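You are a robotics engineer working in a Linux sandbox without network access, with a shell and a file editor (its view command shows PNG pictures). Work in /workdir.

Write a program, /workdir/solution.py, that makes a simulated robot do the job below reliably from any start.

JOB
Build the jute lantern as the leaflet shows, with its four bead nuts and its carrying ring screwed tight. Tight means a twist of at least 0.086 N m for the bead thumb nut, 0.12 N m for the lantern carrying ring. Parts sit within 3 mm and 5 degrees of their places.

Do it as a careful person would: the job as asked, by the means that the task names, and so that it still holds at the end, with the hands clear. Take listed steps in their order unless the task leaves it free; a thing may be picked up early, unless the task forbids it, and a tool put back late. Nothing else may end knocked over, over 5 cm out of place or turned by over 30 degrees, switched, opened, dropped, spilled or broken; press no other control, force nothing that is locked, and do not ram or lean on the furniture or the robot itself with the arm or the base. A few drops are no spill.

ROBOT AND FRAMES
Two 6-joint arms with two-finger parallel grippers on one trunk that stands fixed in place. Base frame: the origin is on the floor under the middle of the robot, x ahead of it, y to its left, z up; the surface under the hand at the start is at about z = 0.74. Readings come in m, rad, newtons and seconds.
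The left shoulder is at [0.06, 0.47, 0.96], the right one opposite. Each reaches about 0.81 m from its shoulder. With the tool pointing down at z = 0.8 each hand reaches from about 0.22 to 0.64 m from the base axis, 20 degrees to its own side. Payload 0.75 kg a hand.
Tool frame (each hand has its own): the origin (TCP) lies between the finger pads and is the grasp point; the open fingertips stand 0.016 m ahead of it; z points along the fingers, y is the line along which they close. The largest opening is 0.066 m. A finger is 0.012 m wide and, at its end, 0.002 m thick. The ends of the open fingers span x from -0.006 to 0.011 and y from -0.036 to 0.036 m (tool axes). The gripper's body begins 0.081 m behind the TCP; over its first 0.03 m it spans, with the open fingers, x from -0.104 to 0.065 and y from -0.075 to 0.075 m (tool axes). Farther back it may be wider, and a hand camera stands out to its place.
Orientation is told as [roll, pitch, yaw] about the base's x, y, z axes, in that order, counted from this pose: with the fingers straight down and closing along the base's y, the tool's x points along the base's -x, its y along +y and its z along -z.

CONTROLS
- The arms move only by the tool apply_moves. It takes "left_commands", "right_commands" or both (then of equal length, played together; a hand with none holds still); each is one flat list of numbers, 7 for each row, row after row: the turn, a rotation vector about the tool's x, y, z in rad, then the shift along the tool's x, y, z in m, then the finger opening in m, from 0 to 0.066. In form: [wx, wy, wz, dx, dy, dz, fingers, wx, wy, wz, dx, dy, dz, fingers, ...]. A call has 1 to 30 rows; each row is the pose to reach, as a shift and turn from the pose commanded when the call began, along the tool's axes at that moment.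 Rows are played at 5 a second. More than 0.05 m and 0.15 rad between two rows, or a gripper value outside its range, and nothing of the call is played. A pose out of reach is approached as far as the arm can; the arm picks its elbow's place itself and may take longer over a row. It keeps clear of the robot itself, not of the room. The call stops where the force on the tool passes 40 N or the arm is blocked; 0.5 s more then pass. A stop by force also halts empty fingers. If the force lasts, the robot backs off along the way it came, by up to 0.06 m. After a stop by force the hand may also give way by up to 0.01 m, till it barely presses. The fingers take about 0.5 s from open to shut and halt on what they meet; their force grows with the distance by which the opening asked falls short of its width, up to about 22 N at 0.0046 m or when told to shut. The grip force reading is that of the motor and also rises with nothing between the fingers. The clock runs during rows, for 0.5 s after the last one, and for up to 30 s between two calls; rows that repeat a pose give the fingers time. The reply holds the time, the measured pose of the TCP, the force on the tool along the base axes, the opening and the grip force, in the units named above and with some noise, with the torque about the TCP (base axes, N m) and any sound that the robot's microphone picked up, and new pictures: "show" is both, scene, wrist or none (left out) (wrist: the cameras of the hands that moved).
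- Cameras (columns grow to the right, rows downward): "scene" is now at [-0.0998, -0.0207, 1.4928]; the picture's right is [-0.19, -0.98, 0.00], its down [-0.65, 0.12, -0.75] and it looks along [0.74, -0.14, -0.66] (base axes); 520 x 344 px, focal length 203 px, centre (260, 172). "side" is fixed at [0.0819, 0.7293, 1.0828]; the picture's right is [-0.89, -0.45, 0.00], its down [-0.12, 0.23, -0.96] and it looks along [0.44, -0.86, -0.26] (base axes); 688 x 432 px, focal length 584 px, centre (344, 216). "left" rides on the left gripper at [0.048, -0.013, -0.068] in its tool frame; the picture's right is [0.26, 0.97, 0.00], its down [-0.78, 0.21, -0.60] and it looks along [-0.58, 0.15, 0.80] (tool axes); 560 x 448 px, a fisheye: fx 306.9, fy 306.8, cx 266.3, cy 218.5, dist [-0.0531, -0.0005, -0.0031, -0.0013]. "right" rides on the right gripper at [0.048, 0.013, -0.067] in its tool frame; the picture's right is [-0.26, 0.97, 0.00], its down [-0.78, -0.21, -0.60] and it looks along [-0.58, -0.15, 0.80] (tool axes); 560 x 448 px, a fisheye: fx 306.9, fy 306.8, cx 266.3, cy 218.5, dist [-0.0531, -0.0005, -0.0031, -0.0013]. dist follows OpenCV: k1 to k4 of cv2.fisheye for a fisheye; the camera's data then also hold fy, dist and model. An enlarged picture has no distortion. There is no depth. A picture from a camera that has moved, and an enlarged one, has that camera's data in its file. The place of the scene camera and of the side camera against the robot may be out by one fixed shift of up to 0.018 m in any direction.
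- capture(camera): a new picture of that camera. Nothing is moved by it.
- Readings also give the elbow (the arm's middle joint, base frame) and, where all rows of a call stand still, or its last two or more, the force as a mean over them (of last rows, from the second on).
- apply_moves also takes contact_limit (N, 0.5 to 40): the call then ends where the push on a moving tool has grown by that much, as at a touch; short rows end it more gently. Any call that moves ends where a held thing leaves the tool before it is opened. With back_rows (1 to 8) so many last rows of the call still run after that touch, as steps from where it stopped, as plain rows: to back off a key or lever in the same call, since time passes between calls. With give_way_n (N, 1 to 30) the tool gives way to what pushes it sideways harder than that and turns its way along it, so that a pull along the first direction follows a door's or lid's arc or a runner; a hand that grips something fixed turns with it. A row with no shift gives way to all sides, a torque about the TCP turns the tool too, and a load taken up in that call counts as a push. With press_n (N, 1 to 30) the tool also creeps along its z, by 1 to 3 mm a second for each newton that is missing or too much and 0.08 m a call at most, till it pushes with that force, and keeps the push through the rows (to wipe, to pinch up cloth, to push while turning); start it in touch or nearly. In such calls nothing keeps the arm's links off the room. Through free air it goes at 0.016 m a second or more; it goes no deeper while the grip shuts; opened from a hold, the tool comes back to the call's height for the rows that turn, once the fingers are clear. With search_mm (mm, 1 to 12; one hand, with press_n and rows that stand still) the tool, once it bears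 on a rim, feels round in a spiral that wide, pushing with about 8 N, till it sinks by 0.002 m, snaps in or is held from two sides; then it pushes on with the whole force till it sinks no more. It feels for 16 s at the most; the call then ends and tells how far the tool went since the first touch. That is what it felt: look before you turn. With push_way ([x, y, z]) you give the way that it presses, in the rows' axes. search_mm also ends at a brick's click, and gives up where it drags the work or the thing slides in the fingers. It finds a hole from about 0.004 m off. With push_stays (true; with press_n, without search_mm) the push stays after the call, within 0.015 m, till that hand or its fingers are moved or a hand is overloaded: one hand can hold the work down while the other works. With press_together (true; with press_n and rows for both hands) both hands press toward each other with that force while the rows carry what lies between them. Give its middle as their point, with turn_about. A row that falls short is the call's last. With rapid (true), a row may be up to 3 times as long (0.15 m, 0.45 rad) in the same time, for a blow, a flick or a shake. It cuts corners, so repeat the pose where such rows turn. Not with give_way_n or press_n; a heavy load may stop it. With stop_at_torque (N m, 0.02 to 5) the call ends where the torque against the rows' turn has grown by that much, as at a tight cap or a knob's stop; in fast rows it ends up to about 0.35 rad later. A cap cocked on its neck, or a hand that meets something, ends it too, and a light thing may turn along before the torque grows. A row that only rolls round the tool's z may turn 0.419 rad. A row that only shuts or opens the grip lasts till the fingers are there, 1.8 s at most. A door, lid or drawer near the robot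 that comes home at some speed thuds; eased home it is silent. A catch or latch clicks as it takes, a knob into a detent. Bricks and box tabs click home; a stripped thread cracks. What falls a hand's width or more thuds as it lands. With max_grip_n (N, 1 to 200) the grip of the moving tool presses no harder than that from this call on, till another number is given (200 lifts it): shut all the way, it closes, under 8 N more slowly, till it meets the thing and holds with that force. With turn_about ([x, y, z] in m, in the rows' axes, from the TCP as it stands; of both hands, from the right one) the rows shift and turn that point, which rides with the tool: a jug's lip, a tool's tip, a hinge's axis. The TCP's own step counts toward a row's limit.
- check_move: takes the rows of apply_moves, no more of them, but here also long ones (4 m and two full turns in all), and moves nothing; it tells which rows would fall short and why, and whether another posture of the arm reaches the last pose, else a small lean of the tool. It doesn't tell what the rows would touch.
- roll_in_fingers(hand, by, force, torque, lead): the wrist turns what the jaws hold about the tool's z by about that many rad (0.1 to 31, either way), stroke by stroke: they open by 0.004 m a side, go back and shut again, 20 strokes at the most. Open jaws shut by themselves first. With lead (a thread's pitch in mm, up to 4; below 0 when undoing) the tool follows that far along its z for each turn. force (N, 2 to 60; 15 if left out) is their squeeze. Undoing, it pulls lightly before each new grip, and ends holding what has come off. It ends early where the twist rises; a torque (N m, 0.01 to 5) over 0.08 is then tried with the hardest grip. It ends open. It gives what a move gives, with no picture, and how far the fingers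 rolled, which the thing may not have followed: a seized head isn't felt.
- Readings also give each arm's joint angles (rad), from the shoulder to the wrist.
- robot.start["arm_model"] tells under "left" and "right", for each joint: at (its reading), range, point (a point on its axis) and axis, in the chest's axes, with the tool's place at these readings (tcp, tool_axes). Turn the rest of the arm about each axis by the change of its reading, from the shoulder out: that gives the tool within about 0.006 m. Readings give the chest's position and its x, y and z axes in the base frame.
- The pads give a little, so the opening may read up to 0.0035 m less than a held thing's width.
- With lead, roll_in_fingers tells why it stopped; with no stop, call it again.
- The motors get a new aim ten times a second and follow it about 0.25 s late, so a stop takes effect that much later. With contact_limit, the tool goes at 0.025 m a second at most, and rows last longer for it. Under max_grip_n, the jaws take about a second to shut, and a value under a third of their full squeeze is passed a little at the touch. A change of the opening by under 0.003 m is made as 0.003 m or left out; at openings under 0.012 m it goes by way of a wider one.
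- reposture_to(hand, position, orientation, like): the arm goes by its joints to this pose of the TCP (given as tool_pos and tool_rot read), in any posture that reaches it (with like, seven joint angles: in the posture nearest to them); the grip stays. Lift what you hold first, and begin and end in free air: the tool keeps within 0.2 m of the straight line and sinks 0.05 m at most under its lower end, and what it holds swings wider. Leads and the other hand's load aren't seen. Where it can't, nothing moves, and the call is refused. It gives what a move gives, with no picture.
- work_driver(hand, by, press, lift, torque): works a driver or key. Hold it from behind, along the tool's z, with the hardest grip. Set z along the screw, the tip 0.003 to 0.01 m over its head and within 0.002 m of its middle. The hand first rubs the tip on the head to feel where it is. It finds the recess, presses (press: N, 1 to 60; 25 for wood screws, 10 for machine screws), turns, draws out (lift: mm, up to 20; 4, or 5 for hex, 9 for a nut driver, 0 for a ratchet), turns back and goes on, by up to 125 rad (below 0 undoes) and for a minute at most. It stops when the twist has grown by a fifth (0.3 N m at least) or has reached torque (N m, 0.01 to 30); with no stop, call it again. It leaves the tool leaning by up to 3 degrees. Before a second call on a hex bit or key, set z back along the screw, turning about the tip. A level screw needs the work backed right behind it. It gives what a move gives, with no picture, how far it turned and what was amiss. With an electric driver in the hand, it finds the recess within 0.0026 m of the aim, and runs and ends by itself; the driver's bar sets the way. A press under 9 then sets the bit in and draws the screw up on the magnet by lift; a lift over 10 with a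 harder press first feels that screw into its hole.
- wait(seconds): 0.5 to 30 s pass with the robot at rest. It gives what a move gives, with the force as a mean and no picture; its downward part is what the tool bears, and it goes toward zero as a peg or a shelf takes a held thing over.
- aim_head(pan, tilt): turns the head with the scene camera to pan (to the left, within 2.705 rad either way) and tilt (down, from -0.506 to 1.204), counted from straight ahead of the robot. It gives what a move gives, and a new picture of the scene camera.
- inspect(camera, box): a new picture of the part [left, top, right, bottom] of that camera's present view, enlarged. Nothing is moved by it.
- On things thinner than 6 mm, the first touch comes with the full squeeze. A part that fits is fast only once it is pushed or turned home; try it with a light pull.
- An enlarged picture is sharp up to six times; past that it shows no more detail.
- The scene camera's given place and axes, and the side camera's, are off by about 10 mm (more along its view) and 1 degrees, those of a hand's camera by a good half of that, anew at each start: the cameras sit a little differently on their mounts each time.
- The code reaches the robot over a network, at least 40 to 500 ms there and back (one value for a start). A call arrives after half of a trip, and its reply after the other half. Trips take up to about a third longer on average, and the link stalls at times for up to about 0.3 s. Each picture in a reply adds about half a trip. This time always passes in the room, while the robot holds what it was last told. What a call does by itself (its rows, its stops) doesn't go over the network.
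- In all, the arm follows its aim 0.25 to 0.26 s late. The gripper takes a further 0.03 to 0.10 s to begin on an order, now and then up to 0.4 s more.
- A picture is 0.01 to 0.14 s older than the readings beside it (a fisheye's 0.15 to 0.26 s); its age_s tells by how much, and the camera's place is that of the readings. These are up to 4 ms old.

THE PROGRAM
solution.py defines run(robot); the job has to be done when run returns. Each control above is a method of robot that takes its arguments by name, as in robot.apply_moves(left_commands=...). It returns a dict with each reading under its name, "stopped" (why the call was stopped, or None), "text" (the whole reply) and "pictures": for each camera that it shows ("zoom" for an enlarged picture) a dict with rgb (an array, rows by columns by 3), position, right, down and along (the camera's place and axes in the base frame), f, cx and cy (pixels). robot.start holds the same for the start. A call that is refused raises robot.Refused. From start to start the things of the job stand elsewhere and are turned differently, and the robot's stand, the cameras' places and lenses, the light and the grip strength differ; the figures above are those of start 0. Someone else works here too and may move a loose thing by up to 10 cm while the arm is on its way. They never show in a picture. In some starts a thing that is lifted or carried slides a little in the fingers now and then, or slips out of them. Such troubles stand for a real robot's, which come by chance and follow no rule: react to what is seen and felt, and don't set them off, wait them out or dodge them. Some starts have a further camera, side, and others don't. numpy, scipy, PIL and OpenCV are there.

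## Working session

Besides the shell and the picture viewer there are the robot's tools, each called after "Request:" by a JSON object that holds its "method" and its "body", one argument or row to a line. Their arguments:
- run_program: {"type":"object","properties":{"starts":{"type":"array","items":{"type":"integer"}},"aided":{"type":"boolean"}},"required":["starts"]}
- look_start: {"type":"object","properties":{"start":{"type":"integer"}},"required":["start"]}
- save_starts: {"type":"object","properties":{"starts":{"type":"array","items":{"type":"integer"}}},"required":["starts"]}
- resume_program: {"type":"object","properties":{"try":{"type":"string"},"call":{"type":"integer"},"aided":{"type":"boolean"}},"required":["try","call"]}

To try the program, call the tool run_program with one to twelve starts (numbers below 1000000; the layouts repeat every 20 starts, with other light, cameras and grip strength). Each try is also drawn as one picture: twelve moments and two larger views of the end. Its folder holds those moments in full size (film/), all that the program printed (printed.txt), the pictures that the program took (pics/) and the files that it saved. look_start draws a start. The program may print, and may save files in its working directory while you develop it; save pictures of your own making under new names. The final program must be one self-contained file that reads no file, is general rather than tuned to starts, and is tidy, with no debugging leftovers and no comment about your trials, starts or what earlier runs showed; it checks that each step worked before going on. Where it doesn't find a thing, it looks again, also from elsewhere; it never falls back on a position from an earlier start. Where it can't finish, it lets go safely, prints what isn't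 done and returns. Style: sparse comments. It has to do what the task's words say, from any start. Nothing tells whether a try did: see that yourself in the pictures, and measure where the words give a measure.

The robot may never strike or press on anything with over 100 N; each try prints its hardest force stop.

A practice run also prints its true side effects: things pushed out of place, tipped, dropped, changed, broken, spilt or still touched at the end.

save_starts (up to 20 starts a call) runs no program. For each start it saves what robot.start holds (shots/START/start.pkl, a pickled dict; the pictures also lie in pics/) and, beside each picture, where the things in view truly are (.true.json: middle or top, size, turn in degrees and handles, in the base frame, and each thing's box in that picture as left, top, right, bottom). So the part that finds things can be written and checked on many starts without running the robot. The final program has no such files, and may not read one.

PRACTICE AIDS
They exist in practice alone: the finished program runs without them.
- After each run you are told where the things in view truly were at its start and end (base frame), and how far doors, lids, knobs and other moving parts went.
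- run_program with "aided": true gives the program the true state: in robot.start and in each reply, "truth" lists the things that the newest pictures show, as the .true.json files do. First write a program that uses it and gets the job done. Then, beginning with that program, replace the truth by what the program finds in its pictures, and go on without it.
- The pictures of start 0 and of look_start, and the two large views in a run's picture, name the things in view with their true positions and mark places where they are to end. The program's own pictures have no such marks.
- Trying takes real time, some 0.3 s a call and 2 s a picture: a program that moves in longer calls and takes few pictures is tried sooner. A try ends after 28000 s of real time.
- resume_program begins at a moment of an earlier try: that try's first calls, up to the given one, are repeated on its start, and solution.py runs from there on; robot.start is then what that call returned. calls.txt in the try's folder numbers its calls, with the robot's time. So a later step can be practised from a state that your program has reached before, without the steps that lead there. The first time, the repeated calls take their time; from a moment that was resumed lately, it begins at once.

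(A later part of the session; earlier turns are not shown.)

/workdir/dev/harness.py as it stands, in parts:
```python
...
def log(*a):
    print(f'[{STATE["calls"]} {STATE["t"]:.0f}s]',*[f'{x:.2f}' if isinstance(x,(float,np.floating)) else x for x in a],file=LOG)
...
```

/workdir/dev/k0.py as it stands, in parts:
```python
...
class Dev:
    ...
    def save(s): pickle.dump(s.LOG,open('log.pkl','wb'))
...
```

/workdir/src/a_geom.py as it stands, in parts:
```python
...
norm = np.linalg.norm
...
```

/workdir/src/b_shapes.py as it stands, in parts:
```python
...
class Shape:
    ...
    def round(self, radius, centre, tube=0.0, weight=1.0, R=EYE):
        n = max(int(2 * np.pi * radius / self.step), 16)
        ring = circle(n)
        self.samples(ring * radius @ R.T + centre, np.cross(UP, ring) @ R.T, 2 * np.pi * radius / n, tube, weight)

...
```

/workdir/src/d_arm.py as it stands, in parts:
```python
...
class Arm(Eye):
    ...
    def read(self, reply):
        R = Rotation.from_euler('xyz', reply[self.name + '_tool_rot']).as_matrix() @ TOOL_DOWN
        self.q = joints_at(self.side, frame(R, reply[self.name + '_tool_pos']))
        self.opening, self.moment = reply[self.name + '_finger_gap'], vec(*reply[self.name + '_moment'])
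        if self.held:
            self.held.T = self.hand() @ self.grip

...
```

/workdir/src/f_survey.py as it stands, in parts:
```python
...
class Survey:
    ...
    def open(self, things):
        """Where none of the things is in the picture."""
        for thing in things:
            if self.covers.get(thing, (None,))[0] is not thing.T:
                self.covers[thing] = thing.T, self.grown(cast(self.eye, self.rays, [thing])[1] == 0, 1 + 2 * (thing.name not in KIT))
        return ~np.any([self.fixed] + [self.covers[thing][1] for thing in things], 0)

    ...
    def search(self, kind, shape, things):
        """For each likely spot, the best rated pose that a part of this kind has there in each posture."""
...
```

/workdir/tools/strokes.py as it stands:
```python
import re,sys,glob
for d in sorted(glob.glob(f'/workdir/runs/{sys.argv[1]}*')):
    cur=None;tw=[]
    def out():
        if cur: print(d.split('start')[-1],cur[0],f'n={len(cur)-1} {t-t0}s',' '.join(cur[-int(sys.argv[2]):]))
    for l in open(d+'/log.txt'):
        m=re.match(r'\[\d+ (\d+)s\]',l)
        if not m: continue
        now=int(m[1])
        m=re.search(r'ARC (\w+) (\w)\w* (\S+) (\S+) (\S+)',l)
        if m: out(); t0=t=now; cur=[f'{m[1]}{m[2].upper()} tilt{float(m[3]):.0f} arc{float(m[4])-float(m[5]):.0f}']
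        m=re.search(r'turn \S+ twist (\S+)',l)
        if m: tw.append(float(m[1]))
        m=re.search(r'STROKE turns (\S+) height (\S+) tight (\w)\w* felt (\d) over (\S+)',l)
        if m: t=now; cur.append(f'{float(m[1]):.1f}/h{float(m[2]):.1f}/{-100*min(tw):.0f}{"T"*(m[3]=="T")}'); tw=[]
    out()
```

View /tmp/a.png

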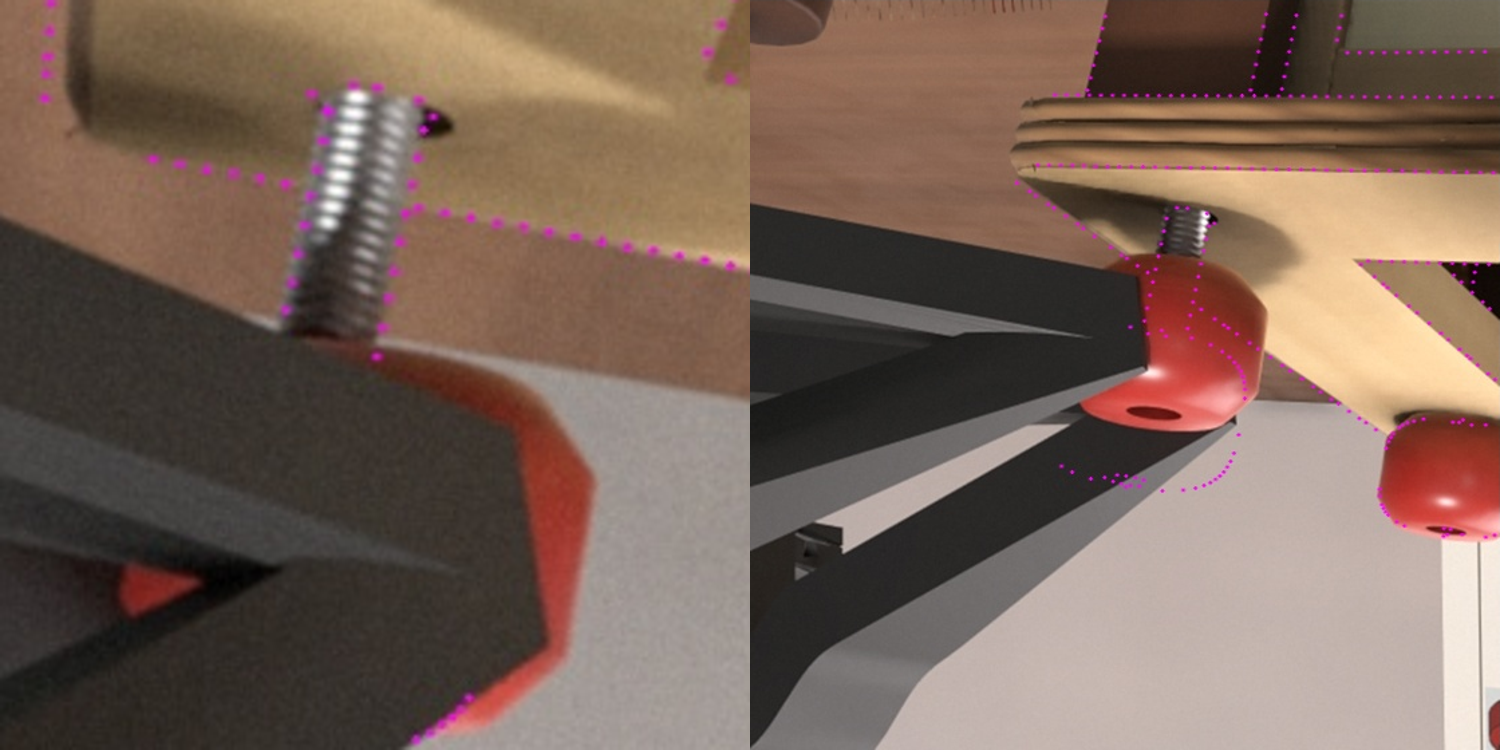

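```bash
cd /workdir && grep -E "(FOUND|GONE) (nut|roof)|STEP 1[0-4]|STOPPED|TROUBLE" runs/021_start107/log.txt | sed -E 's/\[ +/[/g; s/ +/ /g; s/([0-9])\.[0-9]*/\1/g' | cut -c1-100 | head -40; echo; for s in 100 101 103 105 106 109 110 113 115 118 119; do python3 - $s <<'E'
import re,sys,numpy as np
s=sys.argv[1]; seen={}; out=[]
for l in open(f'/workdir/runs/021_start{s}/log.txt'):
    m=re.search(r'(\d+)s\] FOUND (\w+) .*?p\[(.*?)\]',l)
    if m:
        p=np.array(m[3].split(),float)[:2]; old=seen.setdefault(m[2],[])
        if int(m[1])>30 and all(np.linalg.norm(p-o)>12 for o in old): out.append(f'{m[1]}s {m[2]} {p.round()}')
        old.append(p)
print(s,*out,sep=' | ')
E
done; grep -n "def clearance" -A22 src/*.py | cut -d- -f3- ; grep -n "def ground" -A16 src/*.py | cut -d- -f3-
```

```text
[17 7s] FOUND roof 0 0 1 p[36 -190 -0] lean[-0 -0] yaw0
[23 7s] FOUND nut 0 0 1 p[-51 -96 7] lean[-0 0] yaw0
[24 7s] FOUND nut 0 0 1 p[-59 -141 7] lean[-1 0] yaw-0
[25 7s] FOUND nut 0 0 1 p[-168 229 7] lean[-1 -1] yaw-0
[26 7s] FOUND nut 0 0 1 p[-187 -62 6] lean[-1 0] yaw0
[810 1433s] STEP 10 plate
[828 1482s] STOPPED stopped in row 6 (right hand): the held thing left the tool; the commanded pose 
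[828 1482s] TROUBLE Stopped('the right arm was stopped in row 6 (right hand): the held thing left th
[848 1523s] TROUBLE Trouble('the grip missed the plate')
[898 1610s] STEP 11 nut
[907 1638s] GONE nut [-59 -141 7] 1 1
[908 1638s] FOUND nut 0 0 1 p[-61 -141 10] lean[3 0] yaw120
[912 1653s] TROUBLE Trouble('the nut is not where it was')
[917 1662s] GONE nut [-61 -141 9] 1 0
[918 1662s] FOUND nut 0 0 0 p[30 -118 7 ] lean[-0 -0] yaw-0
[922 1674s] GONE nut [-187 -62 6] 1 1
[923 1674s] FOUND nut 0 0 1 p[-190 -63 12] lean[0 -0] yaw119
[1193 2159s] STEP 12 nut
[1202 2181s] GONE nut [-168 229 7] 1 1
[1203 2181s] FOUND nut 0 0 1 p[-168 229 7] lean[2 -1] yaw-0
[1434 2625s] STEP 13 nut
[1442 2641s] GONE nut [-51 -96 7] 1 1
[1443 2641s] FOUND nut 0 0 1 p[-51 -95 7] lean[-1 -3] yaw0
[1793 3225s] STEP 14 nut
[1801 3240s] GONE nut [30 -118 7 ] 0 1
[1802 3240s] FOUND nut 0 0 0 p[29 -117 10] lean[-1 -0] yaw119
[1802 3240s] TROUBLE Trouble('no hand can bring the nut to its place')
[1810 3259s] GONE nut [29 -117 9] 0 1
[1811 3259s] FOUND nut 0 0 0 p[30 -118 7] lean[-1 3] yaw0
[1811 3259s] TROUBLE Trouble('no hand can bring the nut to its place')
[1819 3277s] GONE nut [30 -118 7 ] 0 1
[1820 3277s] FOUND nut 0 0 0 p[29 -117 10] lean[-1 -1] yaw120
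[1820 3277s] TROUBLE Trouble('no hand can bring the nut to its place')
[1828 3295s] GONE nut [29 -117 9] 0 1
[1829 3295s] FOUND nut 0 0 0 p[30 -118 7] lean[-2 1 ] yaw0
[1829 3295s] TROUBLE Trouble('no hand can bring the nut to its place')
[1837 3313s] GONE nut [30 -118 7] 0 1
[1838 3313s] FOUND nut 0 0 0 p[30 -117 7] lean[-1 -0] yaw0
[1838 3313s] TROUBLE Trouble('no hand can bring the nut to its place')
[1846 3331s] GONE nut [29 -117 9] 0 1

100
101
103 | 1085s ring [   7. -411.]
105 | 254s nut [ -88. -145.] | 2285s nut [-209.    6.]
106 | 134s nut [-82. 221.] | 3486s nut [-208.   57.]
109 | 1428s ring [  32. -361.]
110 | 274s nut [ -79. -155.] | 1370s nut [-139. -185.] | 3045s ring [-151. -433.]
113 | 513s nut [ -71. -165.]
115 | 361s candle [ 154. -296.]
118
119 | 2991s ring [   0. -430.]
src/b_shapes.py:355:def clearance(spheres, things, cap):
    """For each set of spheres, its least distance from the things, up to cap."""
    x, y, z, r = np.ascontiguousarray(spheres.reshape(-1, 4).T)
    gaps, reach = np.full(len(x), cap), r + cap
    bottom = z - reach
    for thing in things:
        corners = carry(thing.T, thing.shape.corners)
        low, high = corners.min(0), corners.max(0)
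        some = np.flatnonzero(bottom < high[2])
        for k, values in ((1, y), (0, x)):
            some = some[np.abs(values[some] - (low[k] + high[k]) / 2) < (high[k] - low[k]) / 2 + reach[some]]
        if not len(some):
            continue
        local = (np.c_[x[some], y[some], z[some]] - thing.p) @ thing.T[:3, :3]
        for planes, _, middle, radius, hard, _ in thing.shape.solids:
            if hard:
                few = np.flatnonzero(np.sum((local - middle) ** 2, 1) < (radius + reach[some]) ** 2)
                outside = (planes[:, :3] @ local[few].T + planes[:, 3:]).max(0) - r[some[few]]
                gaps[some[few]] = np.minimum(gaps[some[few]], outside)
    return gaps.reshape(spheres.shape[:-1]).min(-1)
src/f_survey.py:25:def ground(points):
    x, y = points[..., 0] / MM, points[..., 1] / MM
    return np.where((x > DIM['mat_x0']) & (x < DIM['mat_x1']) & (np.abs(y) < DIM['mat_y']), 0, -DIM['mat_t'] * MM)


def resting(shape, R, middle):
    """The pose in which the shape, turned by R, rests on the bench with its middle over this point."""
    T = frame(R, middle - R @ shape.middle)
    corners = carry(T, shape.corners)
    return shifted(T, UP * (ground(0.5 * (corners + middle)) - corners[:, 2]).max())


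def local_mean(values, weights, width):
    sums = np.dstack([values * weights, weights]).astype(np.float32)
    sums = cv2.blur(cv2.blur(sums, (width, width)), (width, width))
    return sums[..., :-1] / (sums[..., -1:] + 1e-4)
```

```bash
cd /workdir && ls runs/021_start107/looks | tail -2; python3 -c "
from PIL import Image
import glob
fs=sorted(glob.glob('runs/021_start107/looks/*.jpg'))
for f in fs[-4:]: print(f,Image.open(f).size)
a=Image.open([f for f in fs if Image.open(f).size[0]==1680][-1]); a.resize((a.size[0]*2//3,a.size[1]*2//3)).save('/tmp/a.png')"
```

```text
243.jpg
244.jpg
runs/021_start107/looks/241.jpg (520, 344)
runs/021_start107/looks/242.jpg (1040, 344)
runs/021_start107/looks/243.jpg (1680, 560)
runs/021_start107/looks/244.jpg (520, 344)
```

View /tmp/a.png

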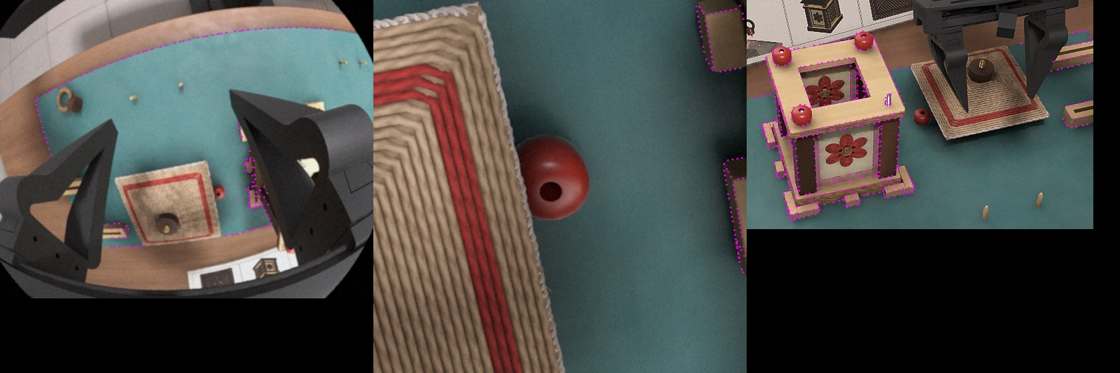

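```bash
cd /workdir && f(){ sed -E 's/\[ +/[/g; s/ +/ /g; s/([0-9])\.([0-9])[0-9]+/\1.\2/g; s/-0\.0?([] ])/0\1/g; s/([[ ])0\.0?([] ])/\10\2/g' | cut -c1-150; }; grep -v "look[0-9]" runs/021_start106/log.txt | grep -B9 -A1 "does not reach" | f; echo; grep -B7 "grip missed" runs/021_start106/log.txt | f;  sed -n 1,146p src/f_survey.py | sed -n '8,24p;42,75p'
```

```text
[847 1589s] nut 0.6/83 p[-161.3 88.7 23.4 ] lean[-1.0 -1.2 ] yaw60.0 d [1.5 -1.2 0 0.3 0.5 -0.7]
[854 1600s] nut 0.6/85 p[-158.0 90.4 8.0] lean[-0.4 -0.5 ] yaw60.0 d [0.5 -0.4 0 1.9 0.4 0.5]
[854 1600s] PLAN nut 0.9 pick right
[857 1606s] nut 0.6/87 p[-158.7 90.1 9.1 ] lean[-0.9 -0.6] yaw45.0 d [0.1 -0.4 0 -0.6 -0.3 1.0]
[862 1615s] grip nut 19.5 20.5 [-0.1 0 0 -0.1 0.3 0]
[865 1618s] nut 0.6/85 p[-158.0 91.9 45.8] lean[-2.3 -1.5] yaw44.9 d [0.5 -1.2 0 -0.2 0.6 0.4]
[865 1618s] PLAN nut 0.3 insert right
[873 1635s] nut 0.6/140 p[47.4 46.5 157.0] lean[-1.5 -1.3] yaw44.9 d [1.7 -2.0 0 1.6 0.7 -0.8]
[873 1635s] insert nut h 18.0 due inf misses 0 [1.3 -1.6 -0.1 0.9 0.9] [0.1 -0.1 0]
[874 1640s] TROUBLE Trouble('the right arm does not reach that far')
[875 1640s] PLAN nut 2.9 set_down right
--
[1530 2896s] PLAN nut 0.7 pick left
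[1534 2910s] nut 0.7/89 p[-82.2 224.2 9.8] lean[-1.2 -5.2] yaw-105.1 d [-0.7 0.1 0 0.2 1.4 1.0]
[1540 2921s] grip nut 19.8 20.5 [-0.1 -0.1 0.4 0.6 -0.4 1.5]
[1543 2924s] nut 0.7/90 p[-81.7 223.4 48.7] lean[-0.5 1.0] yaw-104.9 d [-5.8 0.8 0 -0.4 0.5 -0.4 ]
[1543 2924s] PLAN nut 0.5 insert left
[1550 2938s] nut 0.6/135 p[-43.4 47.3 160.5] lean[-1.0 1.0] yaw-46.0 d [-1.2 -1.2 0 2.2 -1.1 -1.2]
[1550 2938s] insert nut h 21.6 due inf misses 0 [-1.0 -1.0 0 1.6 0.8 ] [0.2 0 0.0]
[1560 2949s] nut 0.6/142 p[-45.1 46.3 147.9] lean[-1.7 1.4] yaw-45.9 d [-1.0 -1.5 0 0.0 -0.5 -0.5]
[1560 2949s] insert nut h 8.9 due 7.5 misses 0 [-1.4 -1.7 0 -0.1 -0.1] [0.1 0.1 0]
[1560 2949s] TROUBLE Trouble('the left arm does not reach that far')
[1562 2955s] PLAN nut 2.1 set_down left

[1784 3433s] GONE nut [-207.8 32.1 -0.4] 1.0 1.0
[1785 3433s] FOUND nut 0.8 0.4 1.0 p[-208.7 32.3 1.9 ] lean[56.4 7.3] yaw98.9
[1785 3433s] EXAMINED nut p[-208.7 32.2 1.6] lean[56.3 8.0] yaw99.7
[1785 3433s] PLAN nut 0.8 pick right
[1788 3446s] look227 q=0.7 r[0 0 0 0.0 0.3 0.1] base [-0.3 0.1 0.5] 0.2s
[1788 3446s] nut 0.7/85 p[-210.2 32.5 2.8] lean[-56.2 -9.3] yaw7.8 d [0.1 -1.1 1.2 -1.5 0.3 1.2]
[1796 3459s] grip nut 0 20.5 [0.8 -0.1 0.1 -1.0 4.6 11.7]
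[1796 3459s] TROUBLE Trouble('the grip missed the nut')
              walnut=[(-3, 0.12, 0.12), (-0.45, 0.42, 0.5)], hollow=[(-3, 0.05, 0.05), (-0.6, 0.5, 0.5)],
              red=[(-3, 0.55, 0.2), (1, 2, 2)], wax=[(-0.75, -0.1, -0.03), (1, 0.12, 0.2)],
              brass=[(-3, -0.2, 0.45), (1, 0.5, 2)], steel=[(-3, -0.3, 0.5), (1, 0.5, 2)])


def yawed(R, span, step):
    return list(rot_z(np.arange(0, span, step) * DEG) @ R)


ON_SIDE, RING_LYING = rot_x(np.pi / 2), rot_x(101.5 * DEG)
POSTURES = dict(panel=[yawed(EYE, 180, 15)], plate=[yawed(EYE, 90, 10)], roof=[yawed(EYE, 90, 10)], socket=[[EYE]], nut=[[EYE]],
                post=[yawed(EYE, 90, 30), yawed(ON_SIDE, 180, 9)], candle=[[EYE], yawed(ON_SIDE, 360, 20)],
                ring=[yawed(RING_LYING, 360, 20)])
ASPECTS = dict(post=yawed(EYE, 360, 30), ring=RING_LYING.T @ yawed(RING_LYING, 360, 24),
               nut=[EYE] + yawed(rot_x(np.pi / 4), 360, 60) + yawed(ON_SIDE, 180, 30))



class Survey:
    """One view at half size: where it shows something that is neither mat nor table, and what that looks like."""

    def __init__(self, view, bench, things):
        self.view, self.eye = view, view.camera.p
        self.size = tuple(view.lens.size.astype(int)[::-1] // 2)
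        pixels = 2 * np.c_[tuple(grid(*map(range, self.size)))][:, ::-1] + 0.5
        self.rays = view.rays(pixels)
        depth, _, paint, rise = cast(self.eye, self.rays, [bench])
        mat, table = ((view.lens.shows(pixels) & (paint == PAINT[name]) & (rise > least)).reshape(self.size)
                      for name, least in (('mat', -1), ('table', 0.5)))
        self.fixed, self.covers = self.grown(~(mat | table)), {}
        self.grain = (2 * depth / view.lens.f[0]).reshape(self.size)
        fine = tones(view.level(1))
        tone = self.halved(fine)
        teal = np.clip((tone[..., 1:] @ vec(-0.88, -0.47) - 0.06) / 0.13, 0, 1)
        fringe = cv2.dilate((fine[..., 1] < -0.04).astype(np.uint8), np.ones((5, 5), np.uint8))
        weights = plain = (table & self.open(things) & (teal < 0.5))[..., None]
        for _ in range(3):
            usual = local_mean(tone, weights, int(np.clip(0.04 / np.median(self.grain), 9, 60)))
            weights = plain * np.exp(-np.sum(((tone - usual) / [0.12, 0.06, 0.06]) ** 2, -1, keepdims=True))
        odd = np.sum(((fine - cv2.resize(usual, fine.shape[1::-1])) * [1, 2, 2]) ** 2, -1)
        rough = (fine[..., 0] - cv2.GaussianBlur(fine[..., 0], (0, 0), 2.0)) ** 2
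        odd, rough = (np.sqrt(cv2.GaussianBlur(self.halved(values * (1 - fringe)), (0, 0), 0.7)) for values in (odd, rough))
        brown = self.grown(table) & (tone[..., 1:].max(-1) < 0.5)
        self.thing = np.where(brown, np.clip((odd - 0.08) / 0.12, 0, 1), 1) * (1 - teal)
        self.signs = np.repeat(self.thing[None], len(PAINT), 0)
        for name, (low, high) in RANGES.items():
            beyond = np.maximum(np.maximum(low - tone, tone - high), 0) / [0.25, 0.07, 0.08]
            self.signs[PAINT[name]] *= np.exp(-np.sum(beyond ** 2, -1))
        self.signs[PAINT['cord']] *= np.where(brown, np.clip(rough / 0.06, 0.2, 1), 1)

    def halved(self, picture):
```

```bash
cd /workdir && python3 tools/strokes.py 021 40 | awk '{for(i=7;i<=NF;i++) if($i ~ /T$/){printf "%s ", $i; break}}'; echo; python3 tools/strokes.py 021_start113 40 | sed -n 3,4p;  python3 tools/strokes.py 021_start106 40 | sed -n 2p; python3 tools/strokes.py 021_start118 40 | sed -n 1p;  python3 tools/strokes.py 021_start105 40 | sed -n 3p; python3 tools/strokes.py 021 40 | grep ring
```

```text
6.1/h-0.2/13T 6.0/h-0.1/31T 6.2/h-0.0/15T 6.0/h0.5/16T 6.0/h0.3/22T 6.1/h-0.4/19T 6.0/h-0.0/19T 6.0/h0.1/19T 6.6/h0.1/29T 5.5/h0.5/7T 6.1/h0.5/29T 6.7/h0.8/14T 5.1/h0.7/8T 6.2/h0.8/19T 6.2/h0.1/21T 6.1/h-0.0/24T 6.1/h0.4/33T 6.0/h0.4/17T 6.0/h0.1/22T 6.0/h0.2/18T 6.3/h0.7/12T 6.3/h0.6/23T 6.1/h0.4/19T 6.6/h0.4/16T 6.1/h0.2/17T 6.7/h0.2/21T 6.0/h0.3/27T 6.0/h0.2/25T 6.6/h1.0/12T 6.5/h0.7/15T 6.1/h0.9/17T 6.1/h0.2/29T 6.2/h-0.5/15T 6.2/h0.1/17T 6.3/h0.8/22T 6.1/h-0.2/29T 6.2/h0.4/25T 6.2/h-0.1/14T 6.0/h0.1/36T 6.2/h-0.5/19T 6.1/h0.1/14T 6.1/h0.4/21T 6.1/h0.8/22T 6.0/h-0.2/23T 
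113 nutR tilt0 arc216 n=29 548s nutR tilt0 arc216 0.6/h4.0/3 1.2/h4.3/4 1.8/h3.8/2 2.4/h3.5/2 3.0/h3.1/4 3.6/h2.8/-1 4.2/h2.3/-3 4.8/h1.7/1 5.4/h1.2/3 6.0/h1.1/11 6.5/h0.7/15T 6.6/h1.1/12T 6.7/h0.8/6 6.8/h0.7/8 7.2/h0.6/16T 7.3/h0.8/9 7.5/h0.7/12T 7.6/h1.0/7 8.0/h0.8/15T 8.1/h0.9/11 8.6/h0.8/16T 8.7/h0.8/7 9.1/h0.8/13T 9.2/h0.9/10 9.3/h0.8/12T 9.4/h1.1/10 9.9/h0.6/13T 10.0/h0.9/14T 10.1/h0.8/12T
113 nutR tilt0 arc216 n=17 356s nutR tilt0 arc216 0.6/h4.0/4 1.2/h4.4/4 1.8/h4.0/5 2.4/h3.5/4 3.0/h3.0/8 3.6/h2.6/4 4.2/h2.2/0 4.8/h1.8/5 5.4/h1.3/6 6.0/h0.9/3 6.1/h0.9/17T 6.2/h2.1/16T 6.8/h1.6/27 7.4/h0.9/23 7.5/h0.9/19T 7.7/h0.9/21T 7.8/h0.8/18T
106 nutR tilt20 arc156 n=27 511s nutR tilt20 arc156 0.4/h4.6/8 0.9/h4.3/6 1.3/h3.9/1 1.7/h3.7/1 2.2/h3.4/-3 2.6/h3.1/2 3.0/h2.8/-2 3.5/h2.6/8 3.9/h2.2/0 4.3/h1.9/8 4.8/h1.6/1 5.2/h1.4/3 5.6/h1.1/3 6.1/h0.8/9 6.2/h0.8/19T 6.3/h0.7/3 6.6/h0.8/23T 6.7/h0.8/-1 7.1/h0.8/17T 7.2/h0.7/-1 7.5/h0.7/22T 7.6/h0.8/0 8.0/h0.7/15T 8.1/h0.8/-2 8.4/h0.8/16T 8.5/h0.7/0 8.8/h0.8/15T
118 nutR tilt10 arc176 n=21 375s nutR tilt10 arc176 0.5/h3.9/-1 1.0/h4.5/1 1.5/h4.1/2 2.0/h3.7/3 2.4/h3.3/-0 2.9/h3.2/4 3.4/h2.8/2 3.9/h2.5/5 4.4/h2.1/-0 4.9/h1.8/2 5.4/h1.4/1 5.9/h0.6/4 6.3/h0.8/22T 6.4/h0.6/11 6.5/h0.7/12T 6.7/h0.8/10 7.1/h0.8/16T 7.2/h0.8/11 7.4/h0.8/13T 7.5/h0.9/13T 7.6/h1.0/16T
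105 nutR tilt0 arc216 n=14 283s nutR tilt0 arc216 0.6/h3.9/5 1.2/h4.6/3 1.8/h4.2/-1 2.4/h3.8/4 3.0/h3.3/-1 3.6/h2.9/3 4.2/h2.5/2 4.8/h2.3/4 5.4/h1.8/3 6.0/h1.5/10 6.6/h1.1/18 6.7/h0.8/14T 6.8/h1.0/14T 6.9/h1.1/15T
100 ringR tilt40 arc120 n=26 415s ringR tilt40 arc120 0.3/h5.4/-10 0.6/h5.6/-5 0.8/h5.1/-3 1.1/h5.0/0 1.3/h4.8/-4 1.6/h4.6/1 1.8/h4.3/14 2.0/h4.0/3 2.3/h3.7/8 2.5/h3.6/1 2.8/h3.2/16 3.0/h2.9/2 3.3/h2.6/17 3.5/h2.6/-1 3.8/h2.1/14 4.0/h2.0/-2 4.3/h1.6/9 4.5/h1.5/2 4.8/h1.1/3 5.0/h1.0/8 5.3/h0.7/8 5.5/h0.6/8 5.8/h0.3/6 6.0/h0.3/22T 6.0/h-0.0/19T 6.0/h0.0/18T
110 ringR tilt0 arc212 n=19 393s ringR tilt0 arc212 0.5/h5.7/3 1.0/h5.3/4 1.5/h4.8/1 2.0/h4.2/5 2.5/h3.7/7 3.0/h3.2/6 3.5/h2.7/7 4.0/h2.2/3 4.5/h1.7/5 5.0/h1.1/6 5.5/h0.8/5 6.0/h0.1/20 6.0/h0.3/27T 6.1/h1.2/14T 6.2/h0.5/8T 6.3/h0.1/10 6.3/h0.3/24T 6.4/h0.3/24T 6.4/h0.1/6T
113 ringR tilt20 arc152 n=10 193s ringR tilt20 arc152 0.3/h5.9/7 0.5/h5.3/6 0.8/h5.3/3 1.0/h4.9/2 1.3/h4.8/2 1.5/h4.3/6 1.8/h4.3/3 2.0/h4.0/11 2.3/h3.8/6 2.5/h3.6/11
118 ringR tilt0 arc216 n=14 329s ringR tilt0 arc216 0.5/h5.8/8 1.0/h5.0/6 1.5/h4.5/1 2.0/h4.0/3 2.5/h3.5/4 3.0/h3.1/8 3.5/h2.7/3 4.0/h2.2/2 4.5/h1.5/5 5.0/h1.1/7 5.5/h0.7/8 6.0/h0.1/36T 6.0/h0.1/24T 6.1/h-0.1/18T
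119 ringR tilt20 arc164 n=26 429s ringR tilt20 arc164 0.3/h6.1/7 0.5/h5.5/0 0.8/h5.5/3 1.1/h4.9/-2 1.3/h4.9/6 1.5/h4.7/-1 1.8/h4.6/4 2.0/h4.1/-5 2.3/h4.0/2 2.5/h3.5/11 2.8/h3.3/4 3.0/h2.9/1 3.3/h3.2/5 3.5/h2.5/1 3.8/h2.3/-1 4.0/h2.0/7 4.3/h2.0/1 4.5/h1.3/-2 4.8/h1.3/6 5.0/h0.9/6 5.3/h0.9/3 5.5/h0.5/5 5.8/h0.3/7 6.0/h-0.2/23T 6.0/h-0.1/55T 6.0/h-0.2/63T
```

```bash
cd /workdir
cat dev/ed.py; grep -n "def make_roof" -A24 src/b_shapes.py | cut -d- -f2-; grep -n "def bare" -A14 src/f_survey.py | cut -d- -f2-; sed -n 1,200p dev/mock.py | head -90
```

```text
def sub(f,a,b,n=1):
    f='/workdir/'+f; s=open(f).read(); assert s.count(a)>=1,(f,a); open(f,'w').write(s.replace(a,b) if n==0 else s.replace(a,b,n))
214:def make_roof(d):
    s = Shape()

    def level(half):
        z = d['eave'] + (d['peak_z'] - d['eave']) * (d['roof'] - half) / (d['roof'] - d['peak'])
        return [(i * half, j * half, z) for i, j in CORNERS]

    s.solid(level(d['roof']) + level(d['peak']) + [(x, y, d['eave_lo']) for x, y, _ in level(d['roof'])], 'jute')
    s.solid([(x, y, z + 0.05) for x, y, z in level(d['band0']) + level(d['band1'])], 'red', hard=False)
    s.block((-d['plug'], -d['plug'], 0), (d['plug'], d['plug'], d['eave_lo']), 'unknown', edges=False)
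    s.square(d['roof'], d['eave'], trim=3)
    s.square(d['roof'], d['eave_lo'], trim=3, weight=0.6)
    for half in (d['band0'], d['band1']):
        s.square(half, level(half)[0][2], trim=3, weight=0.6)
    s.drum(d['knob'], d['peak_z'], d['knob_z'], 'walnut')
    s.line((0, 0, d['peak_z']), (0, 0, d['knob_z']), d['knob'], weight=1.5)
    s.round(d['knob'], (0, 0, d['knob_z']), weight=1.5)
    s.round(d['knob'], (0, 0, d['peak_z']))
    s.drum(d['stud'], d['knob_z'], d['stud_z'], 'brass', sides=12)
    s.line((0, 0, d['knob_z']), (0, 0, d['stud_z']), d['stud'], weight=1.5)
    return s.finish()


def make_socket(d):
    s = Shape()
117:    def bare(self, points, things):
        """Which of the points show as plain mat or table."""
        plain = ~self.grown(~self.open(things) | (self.thing > 0.5))
        row, column = np.clip(self.view.project(points)[:, ::-1] / 2, 0, np.subtract(self.size, 1)).astype(int).T
        return plain[row, column]

    def search(self, kind, shape, things):
        """For each likely spot, the best rated pose that a part of this kind has there in each posture."""
        free = self.open(things)
        paints = np.intersect1d(np.concatenate([solid[1] for solid in shape.solids]), [PAINT[name] for name in RANGES])
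        width = int(max(1.2 * shape.radius / np.median(self.grain[free] if free.any() else self.grain), 2)) | 1
        signs = cv2.blur(self.signs[paints].max(0) * free, (width, width))
        for _ in range(5):
            if signs.max() < 0.12:
                break
"""Kinematic dry run of the whole job: python3 dev/mock.py [-v] [-kinds] layouts"""
exec(open('/workdir/dev/harness.py').read())
VERB='-v' in sys.argv
RINGS={1:(-140,-374,-7,-51),5:(-63,-352,-13,-54),6:(-188,-287,49,-27),7:(-145,-289,-31,-46),8:(-69,-411,-9,56),11:(128,-436,-3,57),13:(-71,-278,-13,-54),14:(39,-359,-2,56),15:(-112,-392,-57,-3),9:(30,-345,-2,56)}
OUT=[]
def note(*a):
    if VERB and a[0] not in('insert','shut','   turn','STROKE','grip'): log(*a)
    if a[0]=='PLAN': OUT.append(f'{a[3]and a[3][:3]}{a[4]and a[4][0].upper()}{a[2]:.1f}')
    if a[0]=='TROUBLE': OUT.append(f'!!{a[1]}')
    if a[0]=='ARC': OUT.append(f'arc{a[2][0].upper()}{a[4]-a[5]:.0f}@{a[3]:.0f}')
state=lambda *a:''
class Fake:
    class Refused(Exception): pass
    def __init__(s,n): s.start=pickle.load(open(f'/workdir/shots/{n%20}/start.pkl','rb')); s.T={}; s.gap=dict(left=OPEN,right=OPEN); s.low=1
    def reply(s,stopped=None):
        r=dict(stopped=stopped)
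        for k,T in s.T.items(): r.update({k+'_tool_pos':T[:3,3],k+'_tool_rot':Rotation.from_matrix(T[:3,:3]@TOOL_DOWN).as_euler('xyz'),k+'_finger_gap':s.gap[k],k+'_moment':[0,0,0]})
        return r
    def reposture_to(s,hand,position,orientation,like):
        s.T[hand]=frame(Rotation.from_euler('xyz',orientation).as_matrix()@TOOL_DOWN,position); return s.reply()
    def apply_moves(s,left_commands=None,right_commands=None,**o):
        k='left' if left_commands else 'right'; rows=np.reshape(left_commands or right_commands,(-1,7)); arm=[a for a in s.w.arms if a.name==k][0]
        assert len(rows)<=30 and rows[:,6].min()>=0 and rows[:,6].max()<=OPEN+1e-9
        P=s.T[k]@frame(turn(rows[:,:3]),rows[:,3:6]); STATE['t']+=.2*len(rows)+.9; STATE['calls']+=1
        if 'stop_at_torque' in o and s.place.miss(s.w.built[-1])[1]+THREADS[s.place.kind][1]<1e-5: return s.reply('stopped; now the measured')
        s.T[k]=P[-1]; s.gap[k]=max(rows[-1,6],arm.hold.width-MM if arm.hold else 0)
        q=joints_at(arm.side,P); skip=[p for p in s.w.parts if arm.hold and norm(carry(p.T,p.shape.middle)-arm.hand()[:3,3])<.07 and p.name==s.place.kind]
        s.low=min(s.low,clearance(arm.hull(q,np.maximum(rows[:,6],s.gap[k])),s.w.obstacles(arm,skip),.01).min())
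        return s.reply()
Arm.trail=lambda self,q,way:np.zeros(6)
def look(self,eyes,subjects=(),*a,**k):
    STATE['t']+=1.5; self.quality=1; return [(1,100)]*len(subjects)
Cell.look=look
Finder.scan=lambda self:[self.park(a) for a in self.arms]
Finder.survey=lambda *a:None
def examine(self,part):
    self.views=[]; self.peer(*self.spot(part),[part]); return part
Finder.examine=examine
_insert=Worker.insert
def insert(self,arm,place,goal):
    part=arm.held; _insert(self,arm,place,goal); part.T=place.T@place.turn_of(part); arm.take(part)
Worker.insert=insert
Survey.bare=lambda s,p,t:np.ones(len(p),bool)
def setup(n):
    R=Fake(n); w=Builder(R); R.w=w; w.stand_at(at(*-trueB(n))); w.parts=true_parts(w,n); w.overviews=[Survey.__new__(Survey)]
    for p in w.parts:
        if p.name!='panel': p.label=None
    x,y,a,b=RINGS.get(n%20) or list(RINGS.values())[n%10]; Rr=rot_z(np.arctan2(b,a)+np.pi/2)@RING_LYING; sh=w.shapes['ring']
    w.parts.append(Body('ring',resting(sh,Rr,vec(x,y,0)*MM+Rr@sh.middle),sh))
    if n%20==15: P(w,'candle')[0].T=frame(shortest_turn(UP,unit(vec(56.95,-5.94,0))),vec(154.6,-294.9,9.2)*MM); w.leaflet.T=at(.191,-.033,0,2*DEG)
    for a in w.arms: a.sync(HOME)
    return w,R
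if __name__=='__main__':
  only=[a[2:] for a in sys.argv if a.startswith('--')]
  for n in [int(a) for a in sys.argv[1:] if a.isdigit()]:
    w,R=setup(n); t0=time.process_time(); STATE['t']=0; line=[]
    for place in w.places():
        R.place=place; OUT.clear(); R.low=1; t=STATE['t']
        try:
            if only and place.kind not in only: raise Trouble('skip')
            w.persist=lambda step,place:step(place,1)
            w.fit_in(place)
        except Trouble as e:
            if str(e)!='skip': OUT.append(f'FAIL({e})')
            for a in w.arms:
                a.held=a.hold=None; a.sync(HOME)
            if not w.built or w.built[-1].name!=place.kind or norm(w.built[-1].p-place.T[:3,3])>.02:
                c=w.candidates(place); p=min(c,key=lambda p:norm(p.p-place.T[:3,3])); p.T=shifted(place.T,-UP*THREADS.get(place.kind,[0,0])[1]); w.built.append(p)
        if OUT: line.append(f"{place.kind[:3]}: {' '.join(o for i,o in enumerate(OUT) if not i or o!=OUT[i-1])}"+(f' low{R.low/MM:.1f}' if R.low<.5*MM else '')+(f" {STATE['t']-t:.0f}s" if STATE['t']-t>200 else ''))
    print(n,f"{STATE['t']:.0f}s cpu{time.process_time()-t0:.0f} |",' | '.join(line),flush=True)
```

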